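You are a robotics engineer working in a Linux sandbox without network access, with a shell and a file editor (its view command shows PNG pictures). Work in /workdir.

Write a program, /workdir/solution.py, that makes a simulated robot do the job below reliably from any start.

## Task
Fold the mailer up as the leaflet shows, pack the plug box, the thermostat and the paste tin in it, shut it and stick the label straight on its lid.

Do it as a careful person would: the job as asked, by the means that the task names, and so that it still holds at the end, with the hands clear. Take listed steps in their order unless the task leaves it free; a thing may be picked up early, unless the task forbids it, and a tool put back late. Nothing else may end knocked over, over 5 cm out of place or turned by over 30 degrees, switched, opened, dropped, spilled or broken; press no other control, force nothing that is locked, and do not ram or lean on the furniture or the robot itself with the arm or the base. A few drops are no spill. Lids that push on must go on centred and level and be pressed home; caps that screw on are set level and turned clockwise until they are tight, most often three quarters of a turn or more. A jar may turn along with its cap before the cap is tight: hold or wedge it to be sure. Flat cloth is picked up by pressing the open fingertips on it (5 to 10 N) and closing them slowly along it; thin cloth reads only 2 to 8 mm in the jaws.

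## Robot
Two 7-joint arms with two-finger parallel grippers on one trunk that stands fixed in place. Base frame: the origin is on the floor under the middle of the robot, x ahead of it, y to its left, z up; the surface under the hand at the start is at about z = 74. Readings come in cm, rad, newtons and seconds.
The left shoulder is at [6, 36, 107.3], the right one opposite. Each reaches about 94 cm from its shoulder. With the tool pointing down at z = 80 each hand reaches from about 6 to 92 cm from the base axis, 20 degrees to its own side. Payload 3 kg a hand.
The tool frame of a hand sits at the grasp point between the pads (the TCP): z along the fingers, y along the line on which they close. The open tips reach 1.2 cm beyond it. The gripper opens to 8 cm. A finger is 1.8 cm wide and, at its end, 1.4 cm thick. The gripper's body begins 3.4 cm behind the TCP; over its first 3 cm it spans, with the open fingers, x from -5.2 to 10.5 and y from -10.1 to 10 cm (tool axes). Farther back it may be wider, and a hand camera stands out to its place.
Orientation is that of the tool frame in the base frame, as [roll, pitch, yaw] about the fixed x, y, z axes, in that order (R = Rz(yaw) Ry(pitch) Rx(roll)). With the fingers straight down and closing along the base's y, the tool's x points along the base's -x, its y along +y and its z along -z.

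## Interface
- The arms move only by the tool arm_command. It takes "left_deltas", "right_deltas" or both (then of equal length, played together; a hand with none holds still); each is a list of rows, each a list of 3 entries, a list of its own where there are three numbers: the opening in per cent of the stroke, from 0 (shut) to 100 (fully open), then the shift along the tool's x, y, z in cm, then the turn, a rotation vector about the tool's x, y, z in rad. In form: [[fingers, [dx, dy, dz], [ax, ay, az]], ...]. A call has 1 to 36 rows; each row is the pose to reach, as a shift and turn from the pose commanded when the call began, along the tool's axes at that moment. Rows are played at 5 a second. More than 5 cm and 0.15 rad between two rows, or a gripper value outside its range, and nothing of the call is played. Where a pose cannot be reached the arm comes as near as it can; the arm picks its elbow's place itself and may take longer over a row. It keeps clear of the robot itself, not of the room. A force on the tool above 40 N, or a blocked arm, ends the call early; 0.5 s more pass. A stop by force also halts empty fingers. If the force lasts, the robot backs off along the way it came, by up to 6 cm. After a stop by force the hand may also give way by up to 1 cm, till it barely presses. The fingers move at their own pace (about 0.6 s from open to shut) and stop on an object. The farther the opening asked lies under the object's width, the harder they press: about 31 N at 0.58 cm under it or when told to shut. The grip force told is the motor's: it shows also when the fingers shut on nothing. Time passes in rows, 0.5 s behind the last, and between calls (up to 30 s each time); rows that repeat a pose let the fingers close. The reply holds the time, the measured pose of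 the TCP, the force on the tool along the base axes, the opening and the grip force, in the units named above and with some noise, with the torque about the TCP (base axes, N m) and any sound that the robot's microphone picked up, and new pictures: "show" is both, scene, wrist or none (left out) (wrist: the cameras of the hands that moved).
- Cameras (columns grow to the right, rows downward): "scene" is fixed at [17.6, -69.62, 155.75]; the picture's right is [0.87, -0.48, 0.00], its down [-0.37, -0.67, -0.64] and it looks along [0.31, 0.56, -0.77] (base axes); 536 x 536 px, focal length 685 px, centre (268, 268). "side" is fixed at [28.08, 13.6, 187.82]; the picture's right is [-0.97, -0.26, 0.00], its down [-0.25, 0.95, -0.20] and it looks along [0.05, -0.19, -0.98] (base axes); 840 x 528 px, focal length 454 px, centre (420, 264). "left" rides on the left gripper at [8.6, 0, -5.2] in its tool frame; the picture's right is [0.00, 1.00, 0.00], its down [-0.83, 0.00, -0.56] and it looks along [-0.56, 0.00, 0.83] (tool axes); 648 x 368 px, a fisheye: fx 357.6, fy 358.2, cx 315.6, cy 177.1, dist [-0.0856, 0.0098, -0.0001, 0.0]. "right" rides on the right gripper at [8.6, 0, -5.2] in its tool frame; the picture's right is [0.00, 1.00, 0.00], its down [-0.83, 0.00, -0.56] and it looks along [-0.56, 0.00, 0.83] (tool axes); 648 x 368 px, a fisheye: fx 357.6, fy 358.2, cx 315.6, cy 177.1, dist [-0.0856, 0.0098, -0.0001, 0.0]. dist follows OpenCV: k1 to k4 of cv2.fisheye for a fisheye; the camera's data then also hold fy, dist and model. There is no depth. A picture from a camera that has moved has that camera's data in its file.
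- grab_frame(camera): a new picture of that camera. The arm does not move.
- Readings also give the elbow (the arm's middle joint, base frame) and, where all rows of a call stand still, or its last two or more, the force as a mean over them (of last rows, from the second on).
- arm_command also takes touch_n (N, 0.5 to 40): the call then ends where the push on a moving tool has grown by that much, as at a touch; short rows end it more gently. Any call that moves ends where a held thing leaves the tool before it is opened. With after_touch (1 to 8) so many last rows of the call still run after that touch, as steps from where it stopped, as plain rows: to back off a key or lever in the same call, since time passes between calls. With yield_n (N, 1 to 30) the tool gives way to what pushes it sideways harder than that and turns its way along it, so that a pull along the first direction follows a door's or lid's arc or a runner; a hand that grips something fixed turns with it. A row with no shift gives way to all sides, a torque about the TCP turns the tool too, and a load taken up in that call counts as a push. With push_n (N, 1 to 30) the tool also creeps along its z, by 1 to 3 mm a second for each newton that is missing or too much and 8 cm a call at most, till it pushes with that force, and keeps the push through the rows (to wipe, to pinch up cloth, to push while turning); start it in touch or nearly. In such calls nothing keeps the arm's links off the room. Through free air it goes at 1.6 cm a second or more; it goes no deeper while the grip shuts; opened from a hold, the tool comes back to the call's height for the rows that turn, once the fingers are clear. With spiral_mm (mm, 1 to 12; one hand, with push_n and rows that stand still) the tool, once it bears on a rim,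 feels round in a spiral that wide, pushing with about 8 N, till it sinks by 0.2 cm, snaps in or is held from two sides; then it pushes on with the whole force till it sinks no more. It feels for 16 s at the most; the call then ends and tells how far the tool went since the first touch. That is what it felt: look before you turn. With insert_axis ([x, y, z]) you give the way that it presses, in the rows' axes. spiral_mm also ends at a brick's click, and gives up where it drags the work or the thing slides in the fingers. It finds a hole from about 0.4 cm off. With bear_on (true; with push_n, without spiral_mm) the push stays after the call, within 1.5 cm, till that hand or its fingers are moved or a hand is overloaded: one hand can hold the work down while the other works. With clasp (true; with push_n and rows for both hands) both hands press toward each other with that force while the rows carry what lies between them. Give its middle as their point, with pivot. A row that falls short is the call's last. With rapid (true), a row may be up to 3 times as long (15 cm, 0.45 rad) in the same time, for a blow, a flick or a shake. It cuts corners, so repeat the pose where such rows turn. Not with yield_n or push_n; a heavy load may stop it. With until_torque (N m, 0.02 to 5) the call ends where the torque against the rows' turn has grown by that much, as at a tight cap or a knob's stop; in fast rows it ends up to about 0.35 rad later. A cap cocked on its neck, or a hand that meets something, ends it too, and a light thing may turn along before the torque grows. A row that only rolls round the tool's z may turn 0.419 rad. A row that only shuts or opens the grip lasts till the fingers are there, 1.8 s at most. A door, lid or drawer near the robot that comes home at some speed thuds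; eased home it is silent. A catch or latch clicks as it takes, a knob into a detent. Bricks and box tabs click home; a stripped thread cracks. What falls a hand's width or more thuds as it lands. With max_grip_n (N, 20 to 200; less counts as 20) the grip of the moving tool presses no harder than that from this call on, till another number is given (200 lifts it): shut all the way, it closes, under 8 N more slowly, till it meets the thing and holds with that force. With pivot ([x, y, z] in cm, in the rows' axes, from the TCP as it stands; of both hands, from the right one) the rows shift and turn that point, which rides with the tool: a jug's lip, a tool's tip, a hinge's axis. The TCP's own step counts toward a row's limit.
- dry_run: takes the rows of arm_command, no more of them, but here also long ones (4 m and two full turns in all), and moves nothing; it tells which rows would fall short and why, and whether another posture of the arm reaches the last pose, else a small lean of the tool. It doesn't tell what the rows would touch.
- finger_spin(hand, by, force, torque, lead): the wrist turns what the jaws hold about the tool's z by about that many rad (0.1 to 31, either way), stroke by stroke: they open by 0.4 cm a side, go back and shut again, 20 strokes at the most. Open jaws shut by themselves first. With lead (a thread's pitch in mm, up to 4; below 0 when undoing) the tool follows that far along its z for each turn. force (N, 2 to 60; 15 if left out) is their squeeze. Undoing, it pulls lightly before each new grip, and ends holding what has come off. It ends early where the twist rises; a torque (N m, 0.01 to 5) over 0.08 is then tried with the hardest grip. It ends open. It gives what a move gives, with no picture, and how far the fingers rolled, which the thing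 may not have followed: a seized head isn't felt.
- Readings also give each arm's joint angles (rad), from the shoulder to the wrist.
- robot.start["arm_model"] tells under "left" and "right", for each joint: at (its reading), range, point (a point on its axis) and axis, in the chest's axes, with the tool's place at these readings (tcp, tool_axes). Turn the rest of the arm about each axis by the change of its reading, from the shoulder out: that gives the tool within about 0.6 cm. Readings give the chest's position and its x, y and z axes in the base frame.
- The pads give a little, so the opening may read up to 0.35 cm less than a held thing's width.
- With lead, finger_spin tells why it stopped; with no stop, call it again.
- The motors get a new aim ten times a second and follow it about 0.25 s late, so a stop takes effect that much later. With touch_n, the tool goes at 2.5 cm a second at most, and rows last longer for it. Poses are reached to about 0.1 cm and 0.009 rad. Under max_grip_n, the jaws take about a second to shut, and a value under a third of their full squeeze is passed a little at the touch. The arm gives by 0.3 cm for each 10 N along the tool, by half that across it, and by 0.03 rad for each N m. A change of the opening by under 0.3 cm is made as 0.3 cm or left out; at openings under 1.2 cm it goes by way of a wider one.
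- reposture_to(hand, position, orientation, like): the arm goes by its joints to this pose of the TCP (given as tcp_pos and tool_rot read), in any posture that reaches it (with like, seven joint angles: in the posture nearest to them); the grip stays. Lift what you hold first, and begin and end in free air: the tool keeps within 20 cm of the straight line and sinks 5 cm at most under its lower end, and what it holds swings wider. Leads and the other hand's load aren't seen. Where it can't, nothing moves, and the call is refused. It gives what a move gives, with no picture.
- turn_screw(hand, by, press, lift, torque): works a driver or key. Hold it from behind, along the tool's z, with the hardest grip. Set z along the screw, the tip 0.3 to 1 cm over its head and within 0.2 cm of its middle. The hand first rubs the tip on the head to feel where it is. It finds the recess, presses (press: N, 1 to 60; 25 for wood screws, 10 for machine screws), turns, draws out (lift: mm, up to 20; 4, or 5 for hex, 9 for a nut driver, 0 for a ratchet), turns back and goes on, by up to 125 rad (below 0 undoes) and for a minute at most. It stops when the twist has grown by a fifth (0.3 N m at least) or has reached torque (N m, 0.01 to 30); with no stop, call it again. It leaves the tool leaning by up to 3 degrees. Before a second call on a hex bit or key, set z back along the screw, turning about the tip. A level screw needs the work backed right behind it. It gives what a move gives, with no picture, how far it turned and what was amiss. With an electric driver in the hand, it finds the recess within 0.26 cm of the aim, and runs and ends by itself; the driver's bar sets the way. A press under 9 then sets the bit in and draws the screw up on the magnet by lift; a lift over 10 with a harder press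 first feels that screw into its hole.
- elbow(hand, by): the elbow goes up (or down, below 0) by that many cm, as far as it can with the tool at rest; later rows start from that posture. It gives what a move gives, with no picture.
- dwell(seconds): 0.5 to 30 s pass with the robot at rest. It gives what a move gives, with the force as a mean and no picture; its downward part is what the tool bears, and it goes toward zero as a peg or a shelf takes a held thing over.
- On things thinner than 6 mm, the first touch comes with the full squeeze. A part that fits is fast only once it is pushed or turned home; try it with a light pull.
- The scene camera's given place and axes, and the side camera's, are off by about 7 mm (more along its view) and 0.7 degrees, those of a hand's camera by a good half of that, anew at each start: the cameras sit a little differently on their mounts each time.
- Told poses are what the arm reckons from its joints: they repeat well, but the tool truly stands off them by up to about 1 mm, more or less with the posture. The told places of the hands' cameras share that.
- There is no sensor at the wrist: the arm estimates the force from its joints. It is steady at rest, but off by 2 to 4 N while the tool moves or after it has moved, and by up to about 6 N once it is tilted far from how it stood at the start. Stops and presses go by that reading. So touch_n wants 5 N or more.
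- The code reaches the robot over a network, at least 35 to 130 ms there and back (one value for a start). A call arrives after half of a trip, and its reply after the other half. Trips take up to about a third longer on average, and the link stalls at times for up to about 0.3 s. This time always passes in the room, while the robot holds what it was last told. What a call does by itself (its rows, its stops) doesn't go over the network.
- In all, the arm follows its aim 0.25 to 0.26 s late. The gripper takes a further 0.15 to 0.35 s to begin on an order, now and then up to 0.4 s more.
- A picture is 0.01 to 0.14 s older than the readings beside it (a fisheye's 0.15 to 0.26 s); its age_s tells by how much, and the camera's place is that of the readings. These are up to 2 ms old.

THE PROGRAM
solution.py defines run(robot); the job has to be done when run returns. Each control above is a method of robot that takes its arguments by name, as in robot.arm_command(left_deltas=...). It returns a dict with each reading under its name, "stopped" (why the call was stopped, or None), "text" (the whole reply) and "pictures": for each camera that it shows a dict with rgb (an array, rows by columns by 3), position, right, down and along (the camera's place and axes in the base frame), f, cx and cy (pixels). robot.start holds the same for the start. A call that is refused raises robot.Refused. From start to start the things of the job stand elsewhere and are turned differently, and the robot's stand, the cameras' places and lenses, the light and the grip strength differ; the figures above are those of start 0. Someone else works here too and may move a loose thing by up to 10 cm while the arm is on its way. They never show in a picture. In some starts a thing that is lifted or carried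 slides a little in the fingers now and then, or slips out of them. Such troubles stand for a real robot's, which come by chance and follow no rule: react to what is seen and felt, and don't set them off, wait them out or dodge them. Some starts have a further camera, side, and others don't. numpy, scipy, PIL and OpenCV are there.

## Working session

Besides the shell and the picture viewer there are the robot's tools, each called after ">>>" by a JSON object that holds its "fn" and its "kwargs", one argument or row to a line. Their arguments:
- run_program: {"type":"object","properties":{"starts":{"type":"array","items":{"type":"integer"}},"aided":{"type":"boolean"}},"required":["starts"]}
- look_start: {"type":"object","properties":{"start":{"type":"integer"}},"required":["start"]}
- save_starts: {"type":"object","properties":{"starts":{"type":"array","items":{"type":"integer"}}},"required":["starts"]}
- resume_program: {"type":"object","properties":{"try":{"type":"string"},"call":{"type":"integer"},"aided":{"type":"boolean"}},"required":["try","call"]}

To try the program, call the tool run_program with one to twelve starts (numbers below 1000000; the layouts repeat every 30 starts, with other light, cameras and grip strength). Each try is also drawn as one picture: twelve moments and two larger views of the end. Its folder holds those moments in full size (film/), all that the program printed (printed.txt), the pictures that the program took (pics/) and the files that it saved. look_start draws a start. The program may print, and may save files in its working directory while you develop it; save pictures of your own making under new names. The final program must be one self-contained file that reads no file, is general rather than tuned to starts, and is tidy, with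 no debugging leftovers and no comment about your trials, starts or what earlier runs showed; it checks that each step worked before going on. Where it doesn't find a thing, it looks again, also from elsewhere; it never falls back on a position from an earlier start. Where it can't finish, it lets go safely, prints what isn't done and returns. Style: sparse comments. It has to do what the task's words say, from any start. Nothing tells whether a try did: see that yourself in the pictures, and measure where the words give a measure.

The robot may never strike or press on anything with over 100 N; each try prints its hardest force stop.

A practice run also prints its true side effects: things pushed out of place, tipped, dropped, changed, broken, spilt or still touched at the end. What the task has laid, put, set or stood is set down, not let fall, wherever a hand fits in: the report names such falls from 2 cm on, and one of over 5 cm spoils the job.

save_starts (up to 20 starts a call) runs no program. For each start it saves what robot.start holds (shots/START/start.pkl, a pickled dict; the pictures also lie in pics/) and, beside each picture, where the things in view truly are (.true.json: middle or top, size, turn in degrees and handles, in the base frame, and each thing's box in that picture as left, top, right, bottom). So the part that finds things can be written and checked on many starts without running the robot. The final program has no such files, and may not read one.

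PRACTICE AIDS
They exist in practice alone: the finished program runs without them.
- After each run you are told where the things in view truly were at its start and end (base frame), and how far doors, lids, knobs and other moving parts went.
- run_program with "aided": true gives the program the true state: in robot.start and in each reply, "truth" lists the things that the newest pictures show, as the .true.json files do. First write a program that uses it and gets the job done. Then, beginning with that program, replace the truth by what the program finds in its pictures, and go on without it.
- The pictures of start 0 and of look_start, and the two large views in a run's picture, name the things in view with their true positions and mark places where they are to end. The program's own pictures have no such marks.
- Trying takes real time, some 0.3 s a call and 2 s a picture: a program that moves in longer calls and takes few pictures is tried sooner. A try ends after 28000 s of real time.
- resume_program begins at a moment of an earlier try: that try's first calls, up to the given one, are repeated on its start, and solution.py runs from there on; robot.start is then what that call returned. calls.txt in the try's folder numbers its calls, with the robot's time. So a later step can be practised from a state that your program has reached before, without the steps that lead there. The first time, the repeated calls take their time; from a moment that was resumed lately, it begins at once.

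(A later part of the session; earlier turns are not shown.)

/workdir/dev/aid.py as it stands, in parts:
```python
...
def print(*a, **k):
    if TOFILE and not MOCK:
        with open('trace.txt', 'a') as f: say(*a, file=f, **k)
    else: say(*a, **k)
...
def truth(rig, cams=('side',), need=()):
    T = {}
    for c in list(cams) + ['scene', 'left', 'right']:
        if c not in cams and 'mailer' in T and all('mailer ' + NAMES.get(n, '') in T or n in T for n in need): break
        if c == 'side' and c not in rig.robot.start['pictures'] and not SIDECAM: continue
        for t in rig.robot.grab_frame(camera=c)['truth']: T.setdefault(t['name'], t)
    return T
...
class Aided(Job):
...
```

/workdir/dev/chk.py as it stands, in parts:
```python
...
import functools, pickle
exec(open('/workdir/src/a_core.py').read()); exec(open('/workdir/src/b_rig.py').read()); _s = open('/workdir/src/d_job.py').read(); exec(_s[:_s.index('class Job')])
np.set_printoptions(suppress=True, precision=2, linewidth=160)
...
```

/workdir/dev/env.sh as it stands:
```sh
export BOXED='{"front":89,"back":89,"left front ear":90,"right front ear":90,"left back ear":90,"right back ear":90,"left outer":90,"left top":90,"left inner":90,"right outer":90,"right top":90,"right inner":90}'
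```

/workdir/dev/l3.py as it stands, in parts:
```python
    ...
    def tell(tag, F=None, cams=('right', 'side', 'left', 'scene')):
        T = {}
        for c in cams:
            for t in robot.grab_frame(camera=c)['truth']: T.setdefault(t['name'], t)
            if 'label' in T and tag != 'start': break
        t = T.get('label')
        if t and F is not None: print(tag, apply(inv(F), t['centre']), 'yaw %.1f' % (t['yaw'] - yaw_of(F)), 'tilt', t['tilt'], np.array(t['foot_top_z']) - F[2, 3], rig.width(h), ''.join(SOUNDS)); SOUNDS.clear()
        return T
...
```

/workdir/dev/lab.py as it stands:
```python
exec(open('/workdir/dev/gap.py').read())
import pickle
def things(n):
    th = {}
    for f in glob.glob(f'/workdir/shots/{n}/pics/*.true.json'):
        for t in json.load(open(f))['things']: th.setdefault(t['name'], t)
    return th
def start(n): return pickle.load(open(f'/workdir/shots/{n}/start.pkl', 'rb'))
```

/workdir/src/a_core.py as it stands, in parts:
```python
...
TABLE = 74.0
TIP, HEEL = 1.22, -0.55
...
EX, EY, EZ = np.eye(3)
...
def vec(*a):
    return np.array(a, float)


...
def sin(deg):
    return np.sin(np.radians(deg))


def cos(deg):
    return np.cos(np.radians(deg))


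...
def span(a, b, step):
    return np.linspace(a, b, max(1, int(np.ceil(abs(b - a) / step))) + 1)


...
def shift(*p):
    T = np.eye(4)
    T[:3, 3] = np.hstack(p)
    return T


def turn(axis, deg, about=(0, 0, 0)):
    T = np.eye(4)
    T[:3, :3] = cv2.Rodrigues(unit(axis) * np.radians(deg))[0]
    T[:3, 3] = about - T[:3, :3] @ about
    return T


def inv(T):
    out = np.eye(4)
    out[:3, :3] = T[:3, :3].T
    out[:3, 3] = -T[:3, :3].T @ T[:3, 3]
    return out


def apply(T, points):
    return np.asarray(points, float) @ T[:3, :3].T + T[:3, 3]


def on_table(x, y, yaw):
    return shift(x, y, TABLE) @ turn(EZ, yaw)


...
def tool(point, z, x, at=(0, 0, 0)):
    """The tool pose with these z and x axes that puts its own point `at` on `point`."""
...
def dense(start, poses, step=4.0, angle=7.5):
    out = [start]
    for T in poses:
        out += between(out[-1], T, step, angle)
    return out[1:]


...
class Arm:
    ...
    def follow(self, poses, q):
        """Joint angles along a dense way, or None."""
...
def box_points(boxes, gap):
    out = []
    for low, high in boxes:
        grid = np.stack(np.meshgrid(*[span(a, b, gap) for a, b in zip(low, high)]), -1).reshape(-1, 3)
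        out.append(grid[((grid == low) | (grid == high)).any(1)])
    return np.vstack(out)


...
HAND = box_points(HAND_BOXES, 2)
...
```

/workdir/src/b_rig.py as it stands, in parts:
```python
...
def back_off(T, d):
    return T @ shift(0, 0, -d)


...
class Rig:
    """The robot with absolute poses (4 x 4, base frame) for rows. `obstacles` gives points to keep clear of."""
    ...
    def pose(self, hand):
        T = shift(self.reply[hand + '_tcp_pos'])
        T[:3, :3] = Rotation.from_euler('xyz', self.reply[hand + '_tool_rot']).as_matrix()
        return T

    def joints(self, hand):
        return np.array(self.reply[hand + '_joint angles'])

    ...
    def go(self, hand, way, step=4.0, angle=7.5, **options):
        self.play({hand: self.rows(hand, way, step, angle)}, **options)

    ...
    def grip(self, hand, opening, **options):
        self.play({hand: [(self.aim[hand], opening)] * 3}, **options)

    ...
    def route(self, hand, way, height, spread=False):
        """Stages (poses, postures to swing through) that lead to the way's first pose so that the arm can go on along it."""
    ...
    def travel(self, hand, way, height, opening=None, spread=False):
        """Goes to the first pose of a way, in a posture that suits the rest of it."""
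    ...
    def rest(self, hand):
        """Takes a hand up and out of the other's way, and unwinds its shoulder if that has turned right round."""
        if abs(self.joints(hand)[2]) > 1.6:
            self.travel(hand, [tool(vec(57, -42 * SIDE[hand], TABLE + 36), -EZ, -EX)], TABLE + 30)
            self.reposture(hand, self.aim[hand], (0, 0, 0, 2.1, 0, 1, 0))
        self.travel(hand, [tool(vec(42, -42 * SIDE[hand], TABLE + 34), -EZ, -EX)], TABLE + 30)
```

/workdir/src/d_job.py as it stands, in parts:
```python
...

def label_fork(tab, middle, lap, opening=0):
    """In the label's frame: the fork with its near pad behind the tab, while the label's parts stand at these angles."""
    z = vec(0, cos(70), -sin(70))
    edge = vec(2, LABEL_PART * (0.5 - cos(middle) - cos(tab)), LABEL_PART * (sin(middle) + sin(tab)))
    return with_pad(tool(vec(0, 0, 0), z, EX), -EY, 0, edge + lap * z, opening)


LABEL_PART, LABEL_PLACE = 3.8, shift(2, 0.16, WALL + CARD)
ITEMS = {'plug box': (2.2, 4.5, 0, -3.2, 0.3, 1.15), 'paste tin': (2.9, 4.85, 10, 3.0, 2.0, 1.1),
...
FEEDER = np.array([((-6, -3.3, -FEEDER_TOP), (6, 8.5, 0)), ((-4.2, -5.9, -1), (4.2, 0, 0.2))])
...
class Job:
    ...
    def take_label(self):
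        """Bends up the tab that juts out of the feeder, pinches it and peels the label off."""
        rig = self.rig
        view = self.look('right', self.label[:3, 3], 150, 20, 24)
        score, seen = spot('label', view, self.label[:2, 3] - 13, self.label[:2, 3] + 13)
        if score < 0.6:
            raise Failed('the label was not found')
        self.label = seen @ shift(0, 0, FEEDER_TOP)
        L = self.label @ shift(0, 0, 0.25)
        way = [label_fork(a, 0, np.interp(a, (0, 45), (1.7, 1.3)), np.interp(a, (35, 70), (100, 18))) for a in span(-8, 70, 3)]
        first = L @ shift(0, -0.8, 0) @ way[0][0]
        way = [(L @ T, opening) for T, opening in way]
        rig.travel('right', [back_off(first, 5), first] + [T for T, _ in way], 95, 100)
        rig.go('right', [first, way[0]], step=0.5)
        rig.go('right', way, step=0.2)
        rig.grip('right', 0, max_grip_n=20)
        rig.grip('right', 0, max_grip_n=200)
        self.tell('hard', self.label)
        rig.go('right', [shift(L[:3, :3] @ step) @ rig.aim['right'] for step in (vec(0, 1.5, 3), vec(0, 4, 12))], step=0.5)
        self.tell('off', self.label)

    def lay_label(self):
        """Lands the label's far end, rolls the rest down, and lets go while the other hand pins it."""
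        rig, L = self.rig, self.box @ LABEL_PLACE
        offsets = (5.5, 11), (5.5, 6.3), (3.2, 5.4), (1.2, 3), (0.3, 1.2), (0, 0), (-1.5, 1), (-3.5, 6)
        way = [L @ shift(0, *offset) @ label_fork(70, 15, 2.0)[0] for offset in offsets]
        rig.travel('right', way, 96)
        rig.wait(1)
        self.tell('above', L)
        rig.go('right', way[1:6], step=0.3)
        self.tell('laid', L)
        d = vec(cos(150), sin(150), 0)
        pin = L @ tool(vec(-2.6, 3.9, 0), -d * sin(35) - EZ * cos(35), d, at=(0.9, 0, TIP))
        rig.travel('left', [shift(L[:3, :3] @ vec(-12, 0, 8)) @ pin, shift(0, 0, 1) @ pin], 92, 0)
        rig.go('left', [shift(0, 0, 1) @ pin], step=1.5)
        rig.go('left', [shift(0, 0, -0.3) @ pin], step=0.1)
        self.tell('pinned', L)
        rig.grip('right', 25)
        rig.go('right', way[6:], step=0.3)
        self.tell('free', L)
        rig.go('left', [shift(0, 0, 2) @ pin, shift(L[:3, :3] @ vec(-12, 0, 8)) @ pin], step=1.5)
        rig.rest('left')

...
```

```bash
cd /workdir && cat dev/gap.py | head -12; cat > dev/l4.py <<'E'
exec(open('/workdir/dev/lab.py').read())
def lf(tab, slope, roll, opening=0, lap=1.0):
    z = vec(0, cos(slope), -sin(slope)); R = tool(vec(0, 0, 0), z, EX) @ turn(EY, roll)
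    edge = vec(2, LABEL_PART * (-0.5 - cos(tab)), LABEL_PART * sin(tab))
    return tool(edge + (lap - 0.885) * z, R[:3, 2], R[:3, 0], at=(0, np.sign(R[:3, 1] @ -EY) * opening / 25, 0.335))
class R0:
    def __init__(s, st): s.start = st
for n in range(30):
    t = things(n)['label']; L = shift(t['centre']) @ turn(EZ, t['yaw']); out = ''
    rig = Rig(R0(start(n)), lambda: apply(L, box_points(FEEDER, 2)))
    arm = rig.arms['right']; T = tool(vec(42, -42, 108), -EZ, -EX); q = arm.follow(dense(rig.aim['right'], [T]), rig.joints('right'))[-1]
    rig.reply = dict(rig.reply); rig.reply['right_joint angles'] = q; rig.aim['right'] = T
    for slope, roll in ((50, 0), (50, -20), (50, -35), (55, 0), (55, -20), (60, 0)):
        way = [L @ lf(a, slope, roll, np.interp(a, (20, slope), (80, 18))) for a in (-20, 0, 25, slope)]
        way = [back_off(way[0], 4)] + way + [shift(0, 0, 12) @ way[-1]]
        ok = rig.route('right', way, 95) is not None
        out += ' %s%.0f' % ('ok' if ok else '--', min(apply(P, HAND)[:, 2].min() for P in way) - TABLE)
    print(n, t['centre'][:2], t['yaw'], out, np.round(way[1][:3, 2], 2) if n == 0 else '')
print(lf(0, 50, -35)[:3, 2])
E
python dev/l4.py
```

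```text
import glob, json, os, numpy as np
for f in sorted(glob.glob('/workdir/src/[a-y]_*.py')): exec(open(f).read())
np.set_printoptions(suppress=True, precision=2, linewidth=200)
BOX = json.loads(open('/workdir/dev/env.sh').read().split("'")[1])
def gaps(tag, Tg, folds, limit=0.6):
    T, g = Tg; F = panel_frames({**BOX, **folds}); B = hand_boxes(g); out = []
    for n, P in FACES.items():
        Q = apply(inv(T) @ F[n], np.vstack([P, P + (0, 0, CARD)]))
        for k, b in (('+f', B[:3]), ('-f', B[3:6]), ('body', B[6:])):
            d = box_distance(Q, b).min()
            if d < limit: out.append('%s:%s %.2f' % (k, n, d))
    print(tag, T[:3, 3], 'g%.0f' % g, ' | '.join(out))
0 [39.9, -37.1] -61.0  --4 ok4 ok3 --4 ok4 ok4 [ 0.44  0.24 -0.87]
1 [48.5, -37.0] -78.0  ok4 ok4 ok3 ok4 ok4 ok4 
2 [47.5, -23.5] -109.0  ok4 ok4 ok3 ok4 ok4 ok4 
3 [47.3, -29.1] -81.0  ok4 ok4 ok3 ok4 ok4 ok4 
4 [61.1, -30.7] -75.0  ok4 ok4 ok3 ok4 ok4 ok4 
5 [63.1, -24.0] -103.0  ok4 ok4 ok3 ok4 ok4 ok4 
6 [61.7, -37.2] -96.0  ok4 ok4 ok3 ok4 ok4 ok4 
7 [47.0, -32.3] -105.0  ok4 ok4 ok3 ok4 ok4 ok4 
8 [64.3, -35.7] -112.0  ok4 ok4 ok3 ok4 ok4 ok4 
9 [68.0, -23.1] -74.0  ok4 ok4 ok3 ok4 ok4 ok4 
10 [68.0, -19.0] -87.0  ok4 ok4 ok3 ok4 ok4 ok4 
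11 [70.1, -28.5] -91.0  ok4 ok4 ok3 ok4 ok4 ok4 
12 [59.8, -26.8] -106.0  ok4 ok4 ok3 ok4 ok4 ok4 
13 [70.8, -22.8] -56.0  ok4 ok4 ok3 ok4 ok4 ok4 
14 [47.5, -24.0] -126.0  ok4 ok4 --3 ok4 ok4 ok4 
15 [64.7, -35.7] -121.0  ok4 ok4 ok3 ok4 ok4 ok4 
16 [66.2, -21.6] -102.0  ok4 ok4 ok3 ok4 ok4 ok4 
17 [53.8, -18.9] -99.0  ok4 ok4 ok3 ok4 ok4 ok4 
18 [69.3, -35.1] -52.0  ok4 ok4 ok3 ok4 ok4 ok4 
19 [54.5, -37.5] -71.0  ok4 ok4 ok3 ok4 ok4 ok4 
20 [51.1, -37.4] -73.0  ok4 ok4 ok3 ok4 ok4 ok4 
21 [62.8, -27.5] -120.0  ok4 ok4 ok3 ok4 ok4 ok4 
22 [74.0, -23.6] -106.0  ok4 ok4 ok3 ok4 ok4 ok4 
23 [63.2, -25.1] -115.0  ok4 ok4 ok3 ok4 ok4 ok4 
24 [64.3, -30.3] -113.0  ok4 ok4 ok3 ok4 ok4 ok4 
25 [62.0, -34.9] -110.0  ok4 ok4 ok3 ok4 ok4 ok4 
26 [58.2, -24.4] -92.0  ok4 ok4 ok3 ok4 ok4 ok4 
27 [43.2, -37.1] -97.0  ok4 ok4 --3 ok4 ok4 ok4 
28 [66.5, -18.1] -73.0  ok4 ok4 ok3 ok4 ok4 ok4 
29 [69.4, -13.7] -125.0  ok4 ok4 ok3 ok4 ok4 ok4 
[-0.57  0.53 -0.63]
```

```bash
cd /workdir && python - <<'E'
s=open('src/d_job.py').read()
a=s.index('def label_fork'); b=s.index('LABEL_PART, LABEL_PLACE =')
s=s[:a]+'''def label_fork(tab, slope, opening=0):
    """In the label's frame: the fork with its near pad, at this slope, under the edge of the tab at this angle."""
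    z = vec(0, cos(slope), -sin(slope))
    R = tool(vec(0, 0, 0), z, EX) @ turn(EY, -20)
    edge = vec(2, -LABEL_PART * (0.5 + cos(tab)), LABEL_PART * sin(tab))
    return tool(edge + 0.2 * z, R[:3, 2], R[:3, 0], at=(0, opening / 25, (TIP + HEEL) / 2)), opening


'''+s[b:]
a=s.index("        L = self.label @ shift(0, 0, 0.25)"); b=s.index("    def lay_label")
s=s[:a]+'''        self.peel_label()

    def peel_label(self):
        rig, L = self.rig, self.label
        way = [label_fork(a, 50, np.interp(a, (20, 50), (80, 18))) for a in span(0, 50, 3)]
        way = [(L @ T, opening) for T, opening in way]
        below = [shift(L[:3, :3] @ vec(0, y, -1.6)) @ way[0][0] for y in (-1.5, 0)]
        held = [shift(L[:3, :3] @ vec(0, *offset)) @ L @ label_fork(slope, slope)[0] for slope, *offset in ((55, 1.5, 3), (70, 4, 12))]
        rig.travel('right', [back_off(below[0], 4)] + below + [T for T, _ in way] + held, 95, 80)
        rig.go('right', below, step=0.5)
        rig.go('right', way, step=0.2)
        self.tell('scooped', L)
        rig.grip('right', 0, max_grip_n=20)
        rig.grip('right', 0, max_grip_n=200)
        self.tell('hard', L)
        rig.go('right', held, step=0.5)
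        self.tell('off', L)

'''+s[b:]
s=s.replace("(0.3, 1.2), (0, 0), (-1.5, 1), (-3.5, 6)","(0.3, 1.2), (0, 0.1), (-1.5, 1), (-3.5, 6)").replace("label_fork(70, 15, 2.0)[0]","label_fork(70, 70)[0]")
open('src/d_job.py','w').write(s)
E
cat > dev/l5.py <<'E'

def run(robot):
    J = Aided(robot); rig = J.rig; J.box = on_table(200, 0, 0)
    rig.rest('left'); rig.rest('right')
    t = truth(rig, ('scene',), ('label',))['label']; L = shift(t['centre']) @ turn(EZ, t['yaw'])
    dy = {39.9: 0.45, 64.3: -0.45, 61.7: 0.0, 47.5: 0.25}.get(t['centre'][0], 0); J.label = L @ shift(0, dy, 0); print('dy', dy)
    J.peel_label(); print('tcp', apply(inv(J.label), rig.pose('right')[:3, 3]))
E
./mk l5; python - <<'E'
exec(open('/workdir/dev/lab.py').read())
T,g=label_fork(0,50,80); print(T[:3,1], T[:3,3])
E
```

```text
[ 0.   -0.77 -0.64] [ 2.11 -3.32  2.14]
```

>>> {"fn": "run_program", "kwargs": {
  "starts": [0,8,6,2],
  "aided": true
}}

```text
start 0: the program ran to its end; ended at 35 s after 17 calls; force stops 0; side effects: order label is still touched; picture: runs/105_start0/film.png
truly, at the start (base frame, cm): mailer middle [50.2, -6.7, 74.1], turned 32.0 degrees; plug box middle [36.8, 36.4, 74.9], turned -70.0 degrees; mailer inside top [50.0, -6.3, 74.3], turned 32.0 degrees; thermostat middle [53.7, 36.0, 76.2], turned 71.0 degrees; paste tin middle [61.8, 37.8, 75.2], turned -117.0 degrees; label middle [39.9, -37.1, 81.5], turned -61.0 degrees; mailer front wall middle [55.2, -14.6, 74.1], turned to 0.0 degrees (shut 90.0, open 0.0); mailer right front ear middle [65.1, -8.3, 74.1], turned to -0.0 degrees (shut 90.0, open 0.0); mailer left front ear middle [45.1, -20.7, 74.1], turned to -0.0 degrees (shut 90.0, open 0.0); mailer right outer wall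 middle [60.9, 0.0, 74.1], turned to 0.0 degrees (shut 90.0, open 0.0); mailer right lid wing middle [49.3, 14.9, 74.1], turned to 0.0 degrees (shut 90.0, open 0.0); mailer left outer wall middle [39.5, -13.3, 74.1], turned to 0.0 degrees (shut 90.0, open 0.0); mailer right wall top middle [63.9, 1.9, 74.1], turned to 0.0 degrees (shut 90.0, open 0.0); mailer back wall middle [45.2, 1.3, 74.1], turned to -0.0 degrees (shut 90.0, open 0.0); mailer tuck flap middle [35.6, 16.7, 74.1], turned to -0.0 degrees (shut 90.0, open 0.0); mailer left wall top middle [36.5, -15.2, 74.1], turned to 0.0 degrees (shut 90.0, open 0.0)
truly, at the end (base frame, cm): mailer middle [50.2, -6.7, 74.1], turned 32.0 degrees; plug box middle [36.8, 36.4, 74.9], turned -70.0 degrees; mailer inside top [50.0, -6.3, 74.3], turned 32.0 degrees; thermostat middle [53.7, 36.0, 76.2], turned 71.0 degrees; paste tin middle [61.8, 37.8, 75.2], turned -117.0 degrees; label middle [42.0, -36.1, 92.9], turned -61.0 degrees; label feeder middle [42.2, -35.9, 77.7], turned -61.0 degrees; mailer left front ear middle [45.1, -20.7, 74.1], turned to -0.0 degrees (shut 90.0, open 0.0); mailer left inner wall middle [33.5, -17.1, 74.1], turned to 0.0 degrees (shut 90.0, open 0.0); mailer left wall top middle [36.5, -15.2, 74.1], turned to 0.0 degrees (shut 90.0, open 0.0); mailer left outer wall middle [39.5, -13.3, 74.1], turned to 0.0 degrees (shut 90.0, open 0.0); mailer front wall middle [55.2, -14.6, 74.1], turned to 0.0 degrees (shut 90.0, open 0.0); mailer left back ear middle [35.3, -5.0, 74.1], turned to 0.0 degrees (shut 90.0, open 0.0); mailer tuck flap middle [35.6, 16.7, 74.1], turned to -0.0 degrees (shut 90.0, open 0.0); mailer right lid wing middle [49.3, 14.9, 74.1], turned to 0.0 degrees (shut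 90.0, open 0.0); mailer right front ear middle [65.1, -8.3, 74.1], turned to -0.0 degrees (shut 90.0, open 0.0)
truly, parts that move: mailer front wall turns from 90 (shut) to 0 (open) degrees: 0 at the start, 0 to 0 on the way, 0 at the end; mailer right front ear turns from 90 (shut) to 0 (open) degrees: -0 at the start, -0 to -0 on the way, -0 at the end; mailer left front ear turns from 90 (shut) to 0 (open) degrees: -0 at the start, -0 to -0 on the way, -0 at the end; mailer right outer wall turns from 90 (shut) to 0 (open) degrees: 0 at the start, 0 to 0 on the way, 0 at the end; mailer right lid wing turns from 90 (shut) to 0 (open) degrees: 0 at the start, 0 to 0 on the way, 0 at the end; mailer left outer wall turns from 90 (shut) to 0 (open) degrees: 0 at the start, 0 to 0 on the way, 0 at the end; mailer right wall top turns from 90 (shut) to 0 (open) degrees: 0 at the start, 0 to 0 on the way, 0 at the end; mailer back wall turns from 90 (shut) to 0 (open) degrees: -0 at the start, -0 to -0 on the way, -0 at the end
dy 0.45
scooped [0.07 0.08 1.9 ] yaw 0.0 tilt 22 [0.  3.8] 1.47
hard [-0.01  0.36  2.2 ] yaw 0.0 tilt 21 [0.  4.4] 0.04
off [ 0.14  1.87 11.4 ] yaw 0.0 tilt 75 [ 5.9 16.9] 0.04
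tcp [ 2.13  0.7  15.69]

start 8: the program ran to its end; ended at 40 s after 20 calls; force stops 0; side effects: order label is still touched; picture: runs/105_start8/film.png
truly, at the start (base frame, cm): mailer middle [52.4, -4.0, 74.1], turned -73.0 degrees; plug box middle [42.9, 34.1, 74.9], turned -153.0 degrees; mailer inside top [52.8, -3.9, 74.3], turned -73.0 degrees; thermostat middle [39.9, 24.9, 76.2], turned -169.0 degrees; paste tin middle [61.6, 30.3, 75.2], turned -59.0 degrees; label middle [64.3, -35.7, 81.5], turned -112.0 degrees; mailer right wall top middle [57.2, -19.5, 74.1], turned to 0.0 degrees (shut 90.0, open 0.0); mailer right outer wall middle [56.1, -16.0, 74.1], turned to 0.0 degrees (shut 90.0, open 0.0); mailer right inner wall middle [58.2, -22.8, 74.1], turned to 0.0 degrees (shut 90.0, open 0.0); mailer right back ear middle [64.7, -12.5, 74.1], turned to 0.0 degrees (shut 90.0, open 0.0); mailer right front ear middle [47.0, -17.9, 74.1], turned to -0.0 degrees (shut 90.0, open 0.0); label feeder middle [66.7, -36.7, 77.7], turned -112.0 degrees; mailer back wall middle [61.4, -1.2, 74.1], turned to -0.0 degrees (shut 90.0, open 0.0); mailer front wall middle [43.5, -6.8, 74.1], turned to 0.0 degrees (shut 90.0, open 0.0); mailer right lid wing middle [73.4, -8.6, 74.1], turned to 0.0 degrees (shut 90.0, open 0.0); mailer left inner wall middle [46.6, 14.8, 74.1], turned to 0.0 degrees (shut 90.0, open 0.0)
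truly, at the end (base frame, cm): mailer middle [52.4, -4.0, 74.1], turned -73.0 degrees; plug box middle [42.9, 34.1, 74.9], turned -153.0 degrees; mailer inside top [52.8, -3.9, 74.3], turned -73.0 degrees; thermostat middle [39.9, 24.9, 76.2], turned -169.0 degrees; paste tin middle [61.6, 30.3, 75.2], turned -59.0 degrees; label middle [66.2, -36.5, 91.4], turned -112.0 degrees; label feeder middle [66.6, -36.6, 77.7], turned -112.0 degrees; mailer right inner wall middle [58.2, -22.8, 74.1], turned to 0.0 degrees (shut 90.0, open 0.0); mailer right wall top middle [57.2, -19.5, 74.1], turned to 0.0 degrees (shut 90.0, open 0.0); mailer right outer wall middle [56.1, -16.0, 74.1], turned to 0.0 degrees (shut 90.0, open 0.0); mailer right back ear middle [64.7, -12.5, 74.1], turned to 0.0 degrees (shut 90.0, open 0.0); mailer right front ear middle [47.0, -17.9, 74.1], turned to -0.0 degrees (shut 90.0, open 0.0); mailer right lid wing middle [73.4, -8.6, 74.1], turned to 0.0 degrees (shut 90.0, open 0.0); mailer back wall middle [61.4, -1.2, 74.1], turned to -0.0 degrees (shut 90.0, open 0.0); mailer left inner wall middle [46.6, 14.8, 74.1], turned to 0.0 degrees (shut 90.0, open 0.0); mailer front wall middle [43.5, -6.8, 74.1], turned to 0.0 degrees (shut 90.0, open 0.0)
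truly, parts that move: mailer right wall top turns from 90 (shut) to 0 (open) degrees: 0 at the start, 0 to 0 on the way, 0 at the end; mailer right outer wall turns from 90 (shut) to 0 (open) degrees: 0 at the start, 0 to 0 on the way, 0 at the end; mailer right inner wall turns from 90 (shut) to 0 (open) degrees: 0 at the start, 0 to 0 on the way, 0 at the end; mailer right back ear turns from 90 (shut) to 0 (open) degrees: 0 at the start, 0 to 0 on the way, 0 at the end; mailer right front ear turns from 90 (shut) to 0 (open) degrees: -0 at the start, -0 to -0 on the way, -0 at the end; mailer back wall turns from 90 (shut) to 0 (open) degrees: -0 at the start, -0 to -0 on the way, -0 at the end; mailer front wall turns from 90 (shut) to 0 (open) degrees: 0 at the start, 0 to 0 on the way, 0 at the end; mailer right lid wing turns from 90 (shut) to 0 (open) degrees: 0 at the start, 0 to 0 on the way, 0 at the end
dy -0.45
scooped [-0.    0.99  1.4 ] yaw 0.0 tilt 0 [0.  2.8] 1.4
hard [-0.06  1.4   1.6 ] yaw 0.0 tilt 4 [0.  3.2] 0.04
off [0.03 2.51 9.9 ] yaw 0.0 tilt 74 [ 4.4 15.3] 0.04
tcp [ 2.11  0.77 15.69]

start 6: the program ran to its end; ended at 37 s after 18 calls; force stops 0; side effects: order label is still touched; picture: runs/105_start6/film.png
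truly, at the start (base frame, cm): mailer middle [52.1, -1.3, 74.1], turned -69.0 degrees; plug box middle [51.3, 26.0, 74.9], turned 0.0 degrees; mailer inside top [52.5, -1.2, 74.3], turned -69.0 degrees; thermostat middle [57.8, 35.5, 76.2], turned 90.0 degrees; paste tin middle [71.4, 20.9, 75.2], turned 77.0 degrees; label middle [61.7, -37.2, 81.5], turned -96.0 degrees; mailer right inner wall middle [59.1, -19.7, 74.1], turned to 0.0 degrees (shut 90.0, open 0.0); mailer right wall top middle [57.9, -16.4, 74.1], turned to 0.0 degrees (shut 90.0, open 0.0); label feeder middle [64.3, -37.5, 77.7], turned -96.0 degrees; mailer right outer wall middle [56.6, -13.1, 74.1], turned to 0.0 degrees (shut 90.0, open 0.0); mailer right back ear middle [64.9, -9.0, 74.1], turned to 0.0 degrees (shut 90.0, open 0.0); mailer right front ear middle [47.6, -15.6, 74.1], turned to -0.0 degrees (shut 90.0, open 0.0); mailer left inner wall middle [45.1, 17.1, 74.1], turned to 0.0 degrees (shut 90.0, open 0.0); mailer right lid wing middle [73.4, -4.6, 74.1], turned to 0.0 degrees (shut 90.0, open 0.0); mailer left wall top middle [46.3, 13.8, 74.1], turned to 0.0 degrees (shut 90.0, open 0.0); mailer left back ear middle [56.6, 13.0, 74.1], turned to 0.0 degrees (shut 90.0, open 0.0)
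truly, at the end (base frame, cm): mailer middle [52.1, -1.3, 74.1], turned -69.0 degrees; plug box middle [51.3, 26.0, 74.9], turned 0.0 degrees; mailer inside top [52.5, -1.2, 74.3], turned -69.0 degrees; thermostat middle [57.8, 35.5, 76.2], turned 90.0 degrees; paste tin middle [71.4, 20.9, 75.2], turned 77.0 degrees; label middle [64.1, -37.4, 91.6], turned -96.0 degrees; label feeder middle [64.3, -37.5, 77.7], turned -96.0 degrees; mailer right inner wall middle [59.1, -19.7, 74.1], turned to 0.0 degrees (shut 90.0, open 0.0); mailer right wall top middle [57.9, -16.4, 74.1], turned to 0.0 degrees (shut 90.0, open 0.0); mailer right outer wall middle [56.6, -13.1, 74.1], turned to 0.0 degrees (shut 90.0, open 0.0); mailer right front ear middle [47.6, -15.6, 74.1], turned to -0.0 degrees (shut 90.0, open 0.0); mailer right back ear middle [64.9, -9.0, 74.1], turned to 0.0 degrees (shut 90.0, open 0.0); mailer left inner wall middle [45.1, 17.1, 74.1], turned to 0.0 degrees (shut 90.0, open 0.0); mailer right lid wing middle [73.4, -4.6, 74.1], turned to 0.0 degrees (shut 90.0, open 0.0); mailer left wall top middle [46.3, 13.8, 74.1], turned to 0.0 degrees (shut 90.0, open 0.0)
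truly, parts that move: mailer right inner wall turns from 90 (shut) to 0 (open) degrees: 0 at the start, 0 to 0 on the way, 0 at the end; mailer right wall top turns from 90 (shut) to 0 (open) degrees: 0 at the start, 0 to 0 on the way, 0 at the end; mailer right outer wall turns from 90 (shut) to 0 (open) degrees: 0 at the start, 0 to 0 on the way, 0 at the end; mailer right back ear turns from 90 (shut) to 0 (open) degrees: 0 at the start, 0 to 0 on the way, 0 at the end; mailer right front ear turns from 90 (shut) to 0 (open) degrees: -0 at the start, -0 to -0 on the way, -0 at the end; mailer left inner wall turns from 90 (shut) to 0 (open) degrees: 0 at the start, 0 to 0 on the way, 0 at the end; mailer right lid wing turns from 90 (shut) to 0 (open) degrees: 0 at the start, 0 to 0 on the way, 0 at the end; mailer left wall top turns from 90 (shut) to 0 (open) degrees: 0 at the start, 0 to 0 on the way, 0 at the end
dy 0.0
scooped [0.03 0.71 1.5 ] yaw 0.0 tilt 0 [0. 3.] 1.4
hard [-0.03  1.2   1.7 ] yaw 0.0 tilt 6 [0.  3.4] 0.04
off [-0.05  2.41 10.1 ] yaw 0.0 tilt 75 [ 4.6 15.5] 0.04
tcp [ 2.14  0.74 15.63]

start 2: the program ran to its end; ended at 30 s after 13 calls; force stops 0; side effects: order label is still touched; picture: runs/105_start2/film.png
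truly, at the start (base frame, cm): mailer middle [62.6, 11.7, 74.1], turned 85.0 degrees; plug box middle [47.5, 53.0, 74.9], turned -22.0 degrees; mailer inside top [62.2, 11.7, 74.3], turned 85.0 degrees; thermostat middle [52.0, 32.0, 76.2], turned -85.0 degrees; paste tin middle [41.9, 33.6, 75.2], turned -35.0 degrees; label middle [47.5, -23.5, 81.5], turned -109.0 degrees; mailer left lid wing middle [43.1, 2.6, 74.1], turned to 0.0 degrees (shut 90.0, open 0.0); mailer left back ear middle [52.4, 0.7, 74.1], turned to 0.0 degrees (shut 90.0, open 0.0); label feeder middle [49.9, -24.4, 77.7], turned -109.0 degrees; mailer right lid wing middle [44.8, 23.8, 74.1], turned to 0.0 degrees (shut 90.0, open 0.0); mailer lid middle [44.0, 13.2, 74.1], turned to -0.0 degrees (shut 90.0, open 0.0); mailer left inner wall middle [61.0, -8.0, 74.1], turned to 0.0 degrees (shut 90.0, open 0.0); mailer tuck flap middle [35.2, 13.9, 74.1], turned to -0.0 degrees (shut 90.0, open 0.0); mailer left wall top middle [61.3, -4.5, 74.1], turned to 0.0 degrees (shut 90.0, open 0.0); mailer left outer wall middle [61.6, -0.9, 74.1], turned to 0.0 degrees (shut 90.0, open 0.0); mailer right back ear middle [54.3, 24.1, 74.1], turned to 0.0 degrees (shut 90.0, open 0.0)
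truly, at the end (base frame, cm): mailer middle [62.6, 11.7, 74.1], turned 85.0 degrees; plug box middle [47.5, 53.0, 74.9], turned -22.0 degrees; mailer inside top [62.2, 11.7, 74.3], turned 85.0 degrees; thermostat middle [52.0, 32.0, 76.2], turned -85.0 degrees; paste tin middle [41.9, 33.6, 75.2], turned -35.0 degrees; label middle [50.0, -24.4, 91.8], turned -109.0 degrees; label feeder middle [49.9, -24.4, 77.7], turned -109.0 degrees; mailer left inner wall middle [61.0, -8.0, 74.1], turned to 0.0 degrees (shut 90.0, open 0.0); mailer left wall top middle [61.3, -4.5, 74.1], turned to 0.0 degrees (shut 90.0, open 0.0); mailer left back ear middle [52.4, 0.7, 74.1], turned to 0.0 degrees (shut 90.0, open 0.0); mailer left outer wall middle [61.6, -0.9, 74.1], turned to 0.0 degrees (shut 90.0, open 0.0); mailer left lid wing middle [43.1, 2.6, 74.1], turned to 0.0 degrees (shut 90.0, open 0.0); mailer right lid wing middle [44.8, 23.8, 74.1], turned to 0.0 degrees (shut 90.0, open 0.0); mailer right back ear middle [54.3, 24.1, 74.1], turned to 0.0 degrees (shut 90.0, open 0.0); mailer left front ear middle [70.9, -0.8, 74.1], turned to -0.0 degrees (shut 90.0, open 0.0); mailer right inner wall middle [64.2, 31.3, 74.1], turned to 0.0 degrees (shut 90.0, open 0.0)
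truly, parts that move: mailer left lid wing turns from 90 (shut) to 0 (open) degrees: 0 at the start, 0 to 0 on the way, 0 at the end; mailer left back ear turns from 90 (shut) to 0 (open) degrees: 0 at the start, 0 to 0 on the way, 0 at the end; mailer right lid wing turns from 90 (shut) to 0 (open) degrees: 0 at the start, 0 to 0 on the way, 0 at the end; mailer lid turns from 90 (shut) to 0 (open) degrees: -0 at the start, -0 to -0 on the way, -0 at the end; mailer left inner wall turns from 90 (shut) to 0 (open) degrees: 0 at the start, 0 to 0 on the way, 0 at the end; mailer tuck flap turns from 90 (shut) to 0 (open) degrees: -0 at the start, -0 to -0 on the way, -0 at the end; mailer left wall top turns from 90 (shut) to 0 (open) degrees: 0 at the start, 0 to 0 on the way, 0 at the end; mailer left outer wall turns from 90 (shut) to 0 (open) degrees: 0 at the start, 0 to 0 on the way, 0 at the end
dy 0.25
scooped [0.06 0.51 1.6 ] yaw 0.0 tilt 0 [0.  3.2] 1.4
hard [0.05 1.14 1.7 ] yaw 0.0 tilt 8 [0.  3.5] 0.05
off [ 0.04  2.41 10.3 ] yaw 0.0 tilt 74 [ 4.8 15.8] 0.05
tcp [ 2.19  0.79 15.69]
```

```bash
cd /workdir; cat dev/mock.py
```

```text
"""kinematic stand-in for the robot: python dev/mock.py START [yaw x y]"""
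import sys, pickle, json, glob, copy, numpy as np
from scipy.spatial.transform import Rotation
S = {}; exec(open('/workdir/solution.py').read(), S)
import functools; _bp = S['box_points']; _C = {}
def _cached(b, g):
    k = (np.round(b, 1).tobytes(), g)
    if k not in _C: _C[k] = _bp(b, g)
    return _C[k]
S['box_points'] = _cached
S['MOCK'] = True; SEEN = set(); NOTES = {}; FACES = {n: S['outer_face'](n, .8) + (0, 0, .15) for n in S['PANELS']}
class Robot:
    class Refused(Exception): pass
    def __init__(s, n):
        s.start = pickle.load(open(f'/workdir/shots/{n}/start.pkl', 'rb')); s.T = {}
        for f in glob.glob(f'/workdir/shots/{n}/pics/*.true.json'):
            for t in json.load(open(f))['things']: s.T.setdefault(t['name'], t)
        s.T = {k: v for k, v in s.T.items() if 'now' not in v}
        s.arms = {h: S['Arm'](s.start, h) for h in S['HANDS']}; s.r = dict(s.start); s.n = 0; s.t = 0; s.busy = None
        s.q = {h: np.array(s.start[h + '_joint angles']) for h in s.arms}; s.P = {}
        for h in s.arms:
            s.P[h] = S['shift'](s.start[h + '_tcp_pos']); s.P[h][:3, :3] = Rotation.from_euler('xyz', s.start[h + '_tool_rot']).as_matrix()
    def arm_command(s, **a):
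        s.n += 1; rows = {h: a[h + '_deltas'] for h in s.arms if h + '_deltas' in a}; P0 = dict(s.P); worst = 99; notes = {}
        for i in range(len(next(iter(rows.values())))):
            s.t += .2
            for h, r in rows.items():
                g, d, w = r[i]; D = S['shift'](d); D[:3, :3] = Rotation.from_rotvec(w).as_matrix(); T = P0[h] @ D
                E = S['inv'](s.P[h]) @ T; assert np.linalg.norm(E[:3, 3]) <= 5 and np.linalg.norm(S['rotvec'](E)) <= .15 and 0 <= g <= 100 and len(r) <= 36
                q = s.arms[h].solve(T, s.q[h])
                if q is None:
                    notes[h[0] + ':UNREACH'] = 0
                else: s.q[h] = q
                s.P[h] = T; s.r[h + "_grip_width"] = max(.3, g * .08)
                if i % 2 or i == len(r) - 1: s.check(h, T, g, notes)
            A, B = (s.arms[h].balls(s.q[h]) for h in s.arms)
            worst = min(worst, (np.linalg.norm(A[:, None, :3] - B[None, :, :3], axis=2) - A[:, None, 3] - B[None, :, 3]).min())
            hh = S['box_distance'](S['apply'](S['inv'](s.P['left']) @ s.P['right'], S['box_points'](S['hand_boxes'](100)[6:], 2)), S['hand_boxes'](100)[6:]).min()
            if hh < 0: notes['hands'] = min(hh, notes.get('hands', 9))
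        if worst < 2.5: notes['arms'] = worst
        where = '/'.join([f.name for f in __import__('traceback').extract_stack() if f.filename == '<string>' and f.name not in ('play', '_heard', 'go', '<lambda>', 'push', 'insist', 'grip', 'travel')][-2:])
        if __import__('os').environ.get('TRACE') and __import__('re').search(__import__('os').environ['TRACE'], where): print('mock', where, list(rows), '%.1f' % worst, *['%s %.0f' % (s.q[h].round(1), s.arms[h].swivel(s.q[h])) for h in s.arms])
        for k, v in notes.items():
            if (where.split('/')[-1], k.split(':')[-1]) in (('fold_tuck', 'tuck'), ('fold_tuck', 'lid'), ('shut_lid', 'tuck'), ('relax', 'tuck')) or where.endswith('take_label') and v > -1.2: continue
            if v < {'arms': float(__import__('os').environ.get('ARMS', 0.7)), 'tips': .2}.get(k.split(':')[-1], 9): d = NOTES.setdefault(where, {}); d[k] = min(v, d.get(k, 9))
        for h in s.arms:
            s.r[h + '_tcp_pos'] = s.P[h][:3, 3].tolist(); s.r[h + '_tool_rot'] = Rotation.from_matrix(s.P[h][:3, :3]).as_euler('xyz').tolist(); s.r[h + '_joint angles'] = s.q[h].tolist()
        fr = sys._getframe()
        while fr:
            if fr.f_code.co_name == 'pick' and g == 0: s.r[fr.f_locals['hand'] + '_grip_width'] = S['ITEMS'][fr.f_locals['name']][1]
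            fr = fr.f_back
        s.r['left_mean force'] = s.r['right_mean force'] = 0
        s.r['stopped'] = None; s.r['text'] = 'heard: click'; return dict(s.r)
    def check(s, h, T, g, notes):
        boxes = np.vstack([S['hand_boxes'](g), [((-4.2, -4.2, -29), (4.2, 4.2, -10.4))]]); d = {}
        corners = S['apply'](T, S['box_points'](boxes, 2.5)); d['table'] = S['apply'](T, S['box_points'](boxes[6:], 99))[:, 2].min() - 74
        d['tips'] = corners[:, 2].min() - 74 + .45
        f = s.T['label']; d['feeder'] = S['gap_to_feeder'](S['shift'](f['centre']) @ S['turn'](S['EZ'], f['yaw']), corners) - .5
        if 'hook' in ''.join(x.name for x in __import__('traceback').extract_stack()) or T[0, 3] < EDGES[0] + 3: d.pop('tips')
        for n in S['ITEMS']:
            c = np.array(s.T[n]['centre']); near = corners[corners[:, 2] < 74 + s.T[n]['size'][2]]
            if len(near) and n != s.busy: d[n] = np.linalg.norm(near[:, :2] - c[:2], axis=1).min() - (2.5 if n == 'plug box' else 2.6)
        J = S.get('JOB')
        if J:
            F = S['panel_frames'](J.folds)
            for n, P in FACES.items(): d[n] = S['box_distance'](S['apply'](S['inv'](T) @ J.box @ F[n], P), boxes[6:]).min()
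            if __import__('os').environ.get('FINGERS'):
                for n, P in FACES.items(): d['f ' + n] = S['box_distance'](S['apply'](S['inv'](T) @ J.box @ F[n], P), boxes[:6]).min() + .3
        B = s.arms[h].balls(s.q[h])[2:-4]; d['Wtable'] = (B[:, 2] - B[:, 3]).min() - 74
        if J: P = J.obstacles(); d['Wobst'] = (np.linalg.norm(P[:, None] - B[:, :3], axis=2) - B[:, 3]).min()
        for k, v in d.items():
            if v < -.1: notes[h[0] + ':' + k] = min(v, notes.get(h[0] + ':' + k, 9))
    def reposture_to(s, hand, position, orientation, like):
        s.n += 1; s.t += 1.5; a = s.arms[hand]; q = a.solve(s.P[hand], np.array(like)); dev = np.linalg.norm((a.forward((q + s.q[hand]) / 2)[0] - s.P[hand])[:3, 3])
        if dev > 4: NOTES.setdefault('swing', {})['dev'] = max(dev, NOTES.get('swing', {}).get('dev', 0))
        s.q[hand] = q; s.r[hand + '_joint angles'] = q.tolist(); return dict(s.r)
    def dwell(s, seconds): s.t += seconds; return dict(s.r)
    def grab_frame(s, camera): return dict(s.r, truth=list(s.T.values()), pictures={camera: None})
r = Robot(int(sys.argv[1])); EDGES = json.load(open('/workdir/dev/edges.json'))[sys.argv[1]]
if __import__('os').environ.get('FROM'):
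    r.start = pickle.load(open(__import__('os').environ['FROM'], 'rb')); r.r = dict(r.start)
    for h in r.arms:
        r.q[h] = np.array(r.start[h + '_joint angles']); r.P[h] = S['shift'](r.start[h + '_tcp_pos']); r.P[h][:3, :3] = Rotation.from_euler('xyz', r.start[h + '_tool_rot']).as_matrix()
if len(sys.argv) > 2: r.T['mailer'].update(yaw=float(sys.argv[2]), centre=[float(sys.argv[3]), float(sys.argv[4]), 74.1])
if __import__('os').environ.get('PARKED'):
    for n, x in (('plug box', 46), ('paste tin', 57), ('thermostat', 66)): r.T[n].update(centre=[x, 54, 75], yaw=0)
S['KNOWN'].update(json.loads(__import__('os').environ.get('FOLDS', '{}')))
def report(rig, *a, **k):
    if getattr(r, 'synced', 0): S['KNOWN'].clear(); return S['JOB'].box
    r.synced = 1; return S['true_box'](r.T)
S['report'] = report
_t = S['Rig'].touch
TRUE = [S['true_box'](r.T)]; J = S['Job']; r.synced = 1
S.update(learn_table_colour=lambda v: 0, spot_blank=lambda v: (TRUE[0], 1), calibrate=lambda v, b: (b, 1), table_edges=lambda v: EDGES)
def _spot(name, view, low, high):
    t = r.T[name]; return 1, S['on_table'](*t['centre'][:2], {'plug box': S['wrap'](t['yaw'], 180) - 90, 'label': t['yaw']}.get(name, -90))
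S.update(spot=_spot, track=lambda view, box, folds: (box, folds, 1))
def _pack(self, name, hand):
    r.busy = name
    return lambda: (r.T[name].update(centre=[0, 200, 0]), setattr(r, 'busy', None))
J.view = lambda self, hand: 1; J.locate_blank = lambda self, views: setattr(self, 'box', TRUE[0])
def wrapped(name, before):
    f = getattr(J, name)
    def g(self, *a, **k): after = before(self, *a); out = f(self, *a, **k); after and after(); return out
    setattr(J, name, g)
def _drag(self, last): TRUE[0] = S['blank_at'](*last); r.log += ' >%.0f,%.0f,%.0f' % tuple(last)
def _park(self, name, place):
    x, y = place[:2, 3]
    r.busy = name; r.log += ' %s(%.0f,%.0f)' % (name[:2], x, y)
    return lambda: (r.T[name].update(centre=[x, y, 75], yaw=0), setattr(r, 'busy', None))
r.log = ''; wrapped('drag', _drag); wrapped('park', _park); wrapped('pack', _pack)
if __import__('os').environ.get('FROM') or len(sys.argv) > 2: r.synced = 0
try: S['run'](r)
except S['Failed'] as e: print('mock FAILED', e, [f.name for f in __import__('traceback').extract_tb(e.__traceback__)][2:])
print('mock', sys.argv[1], r.log, end=' '); print(r.n, 'c', *['| %s: %s' % (w, ' '.join('%s %.1f' % kv for kv in d.items())) for w, d in NOTES.items()])
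```

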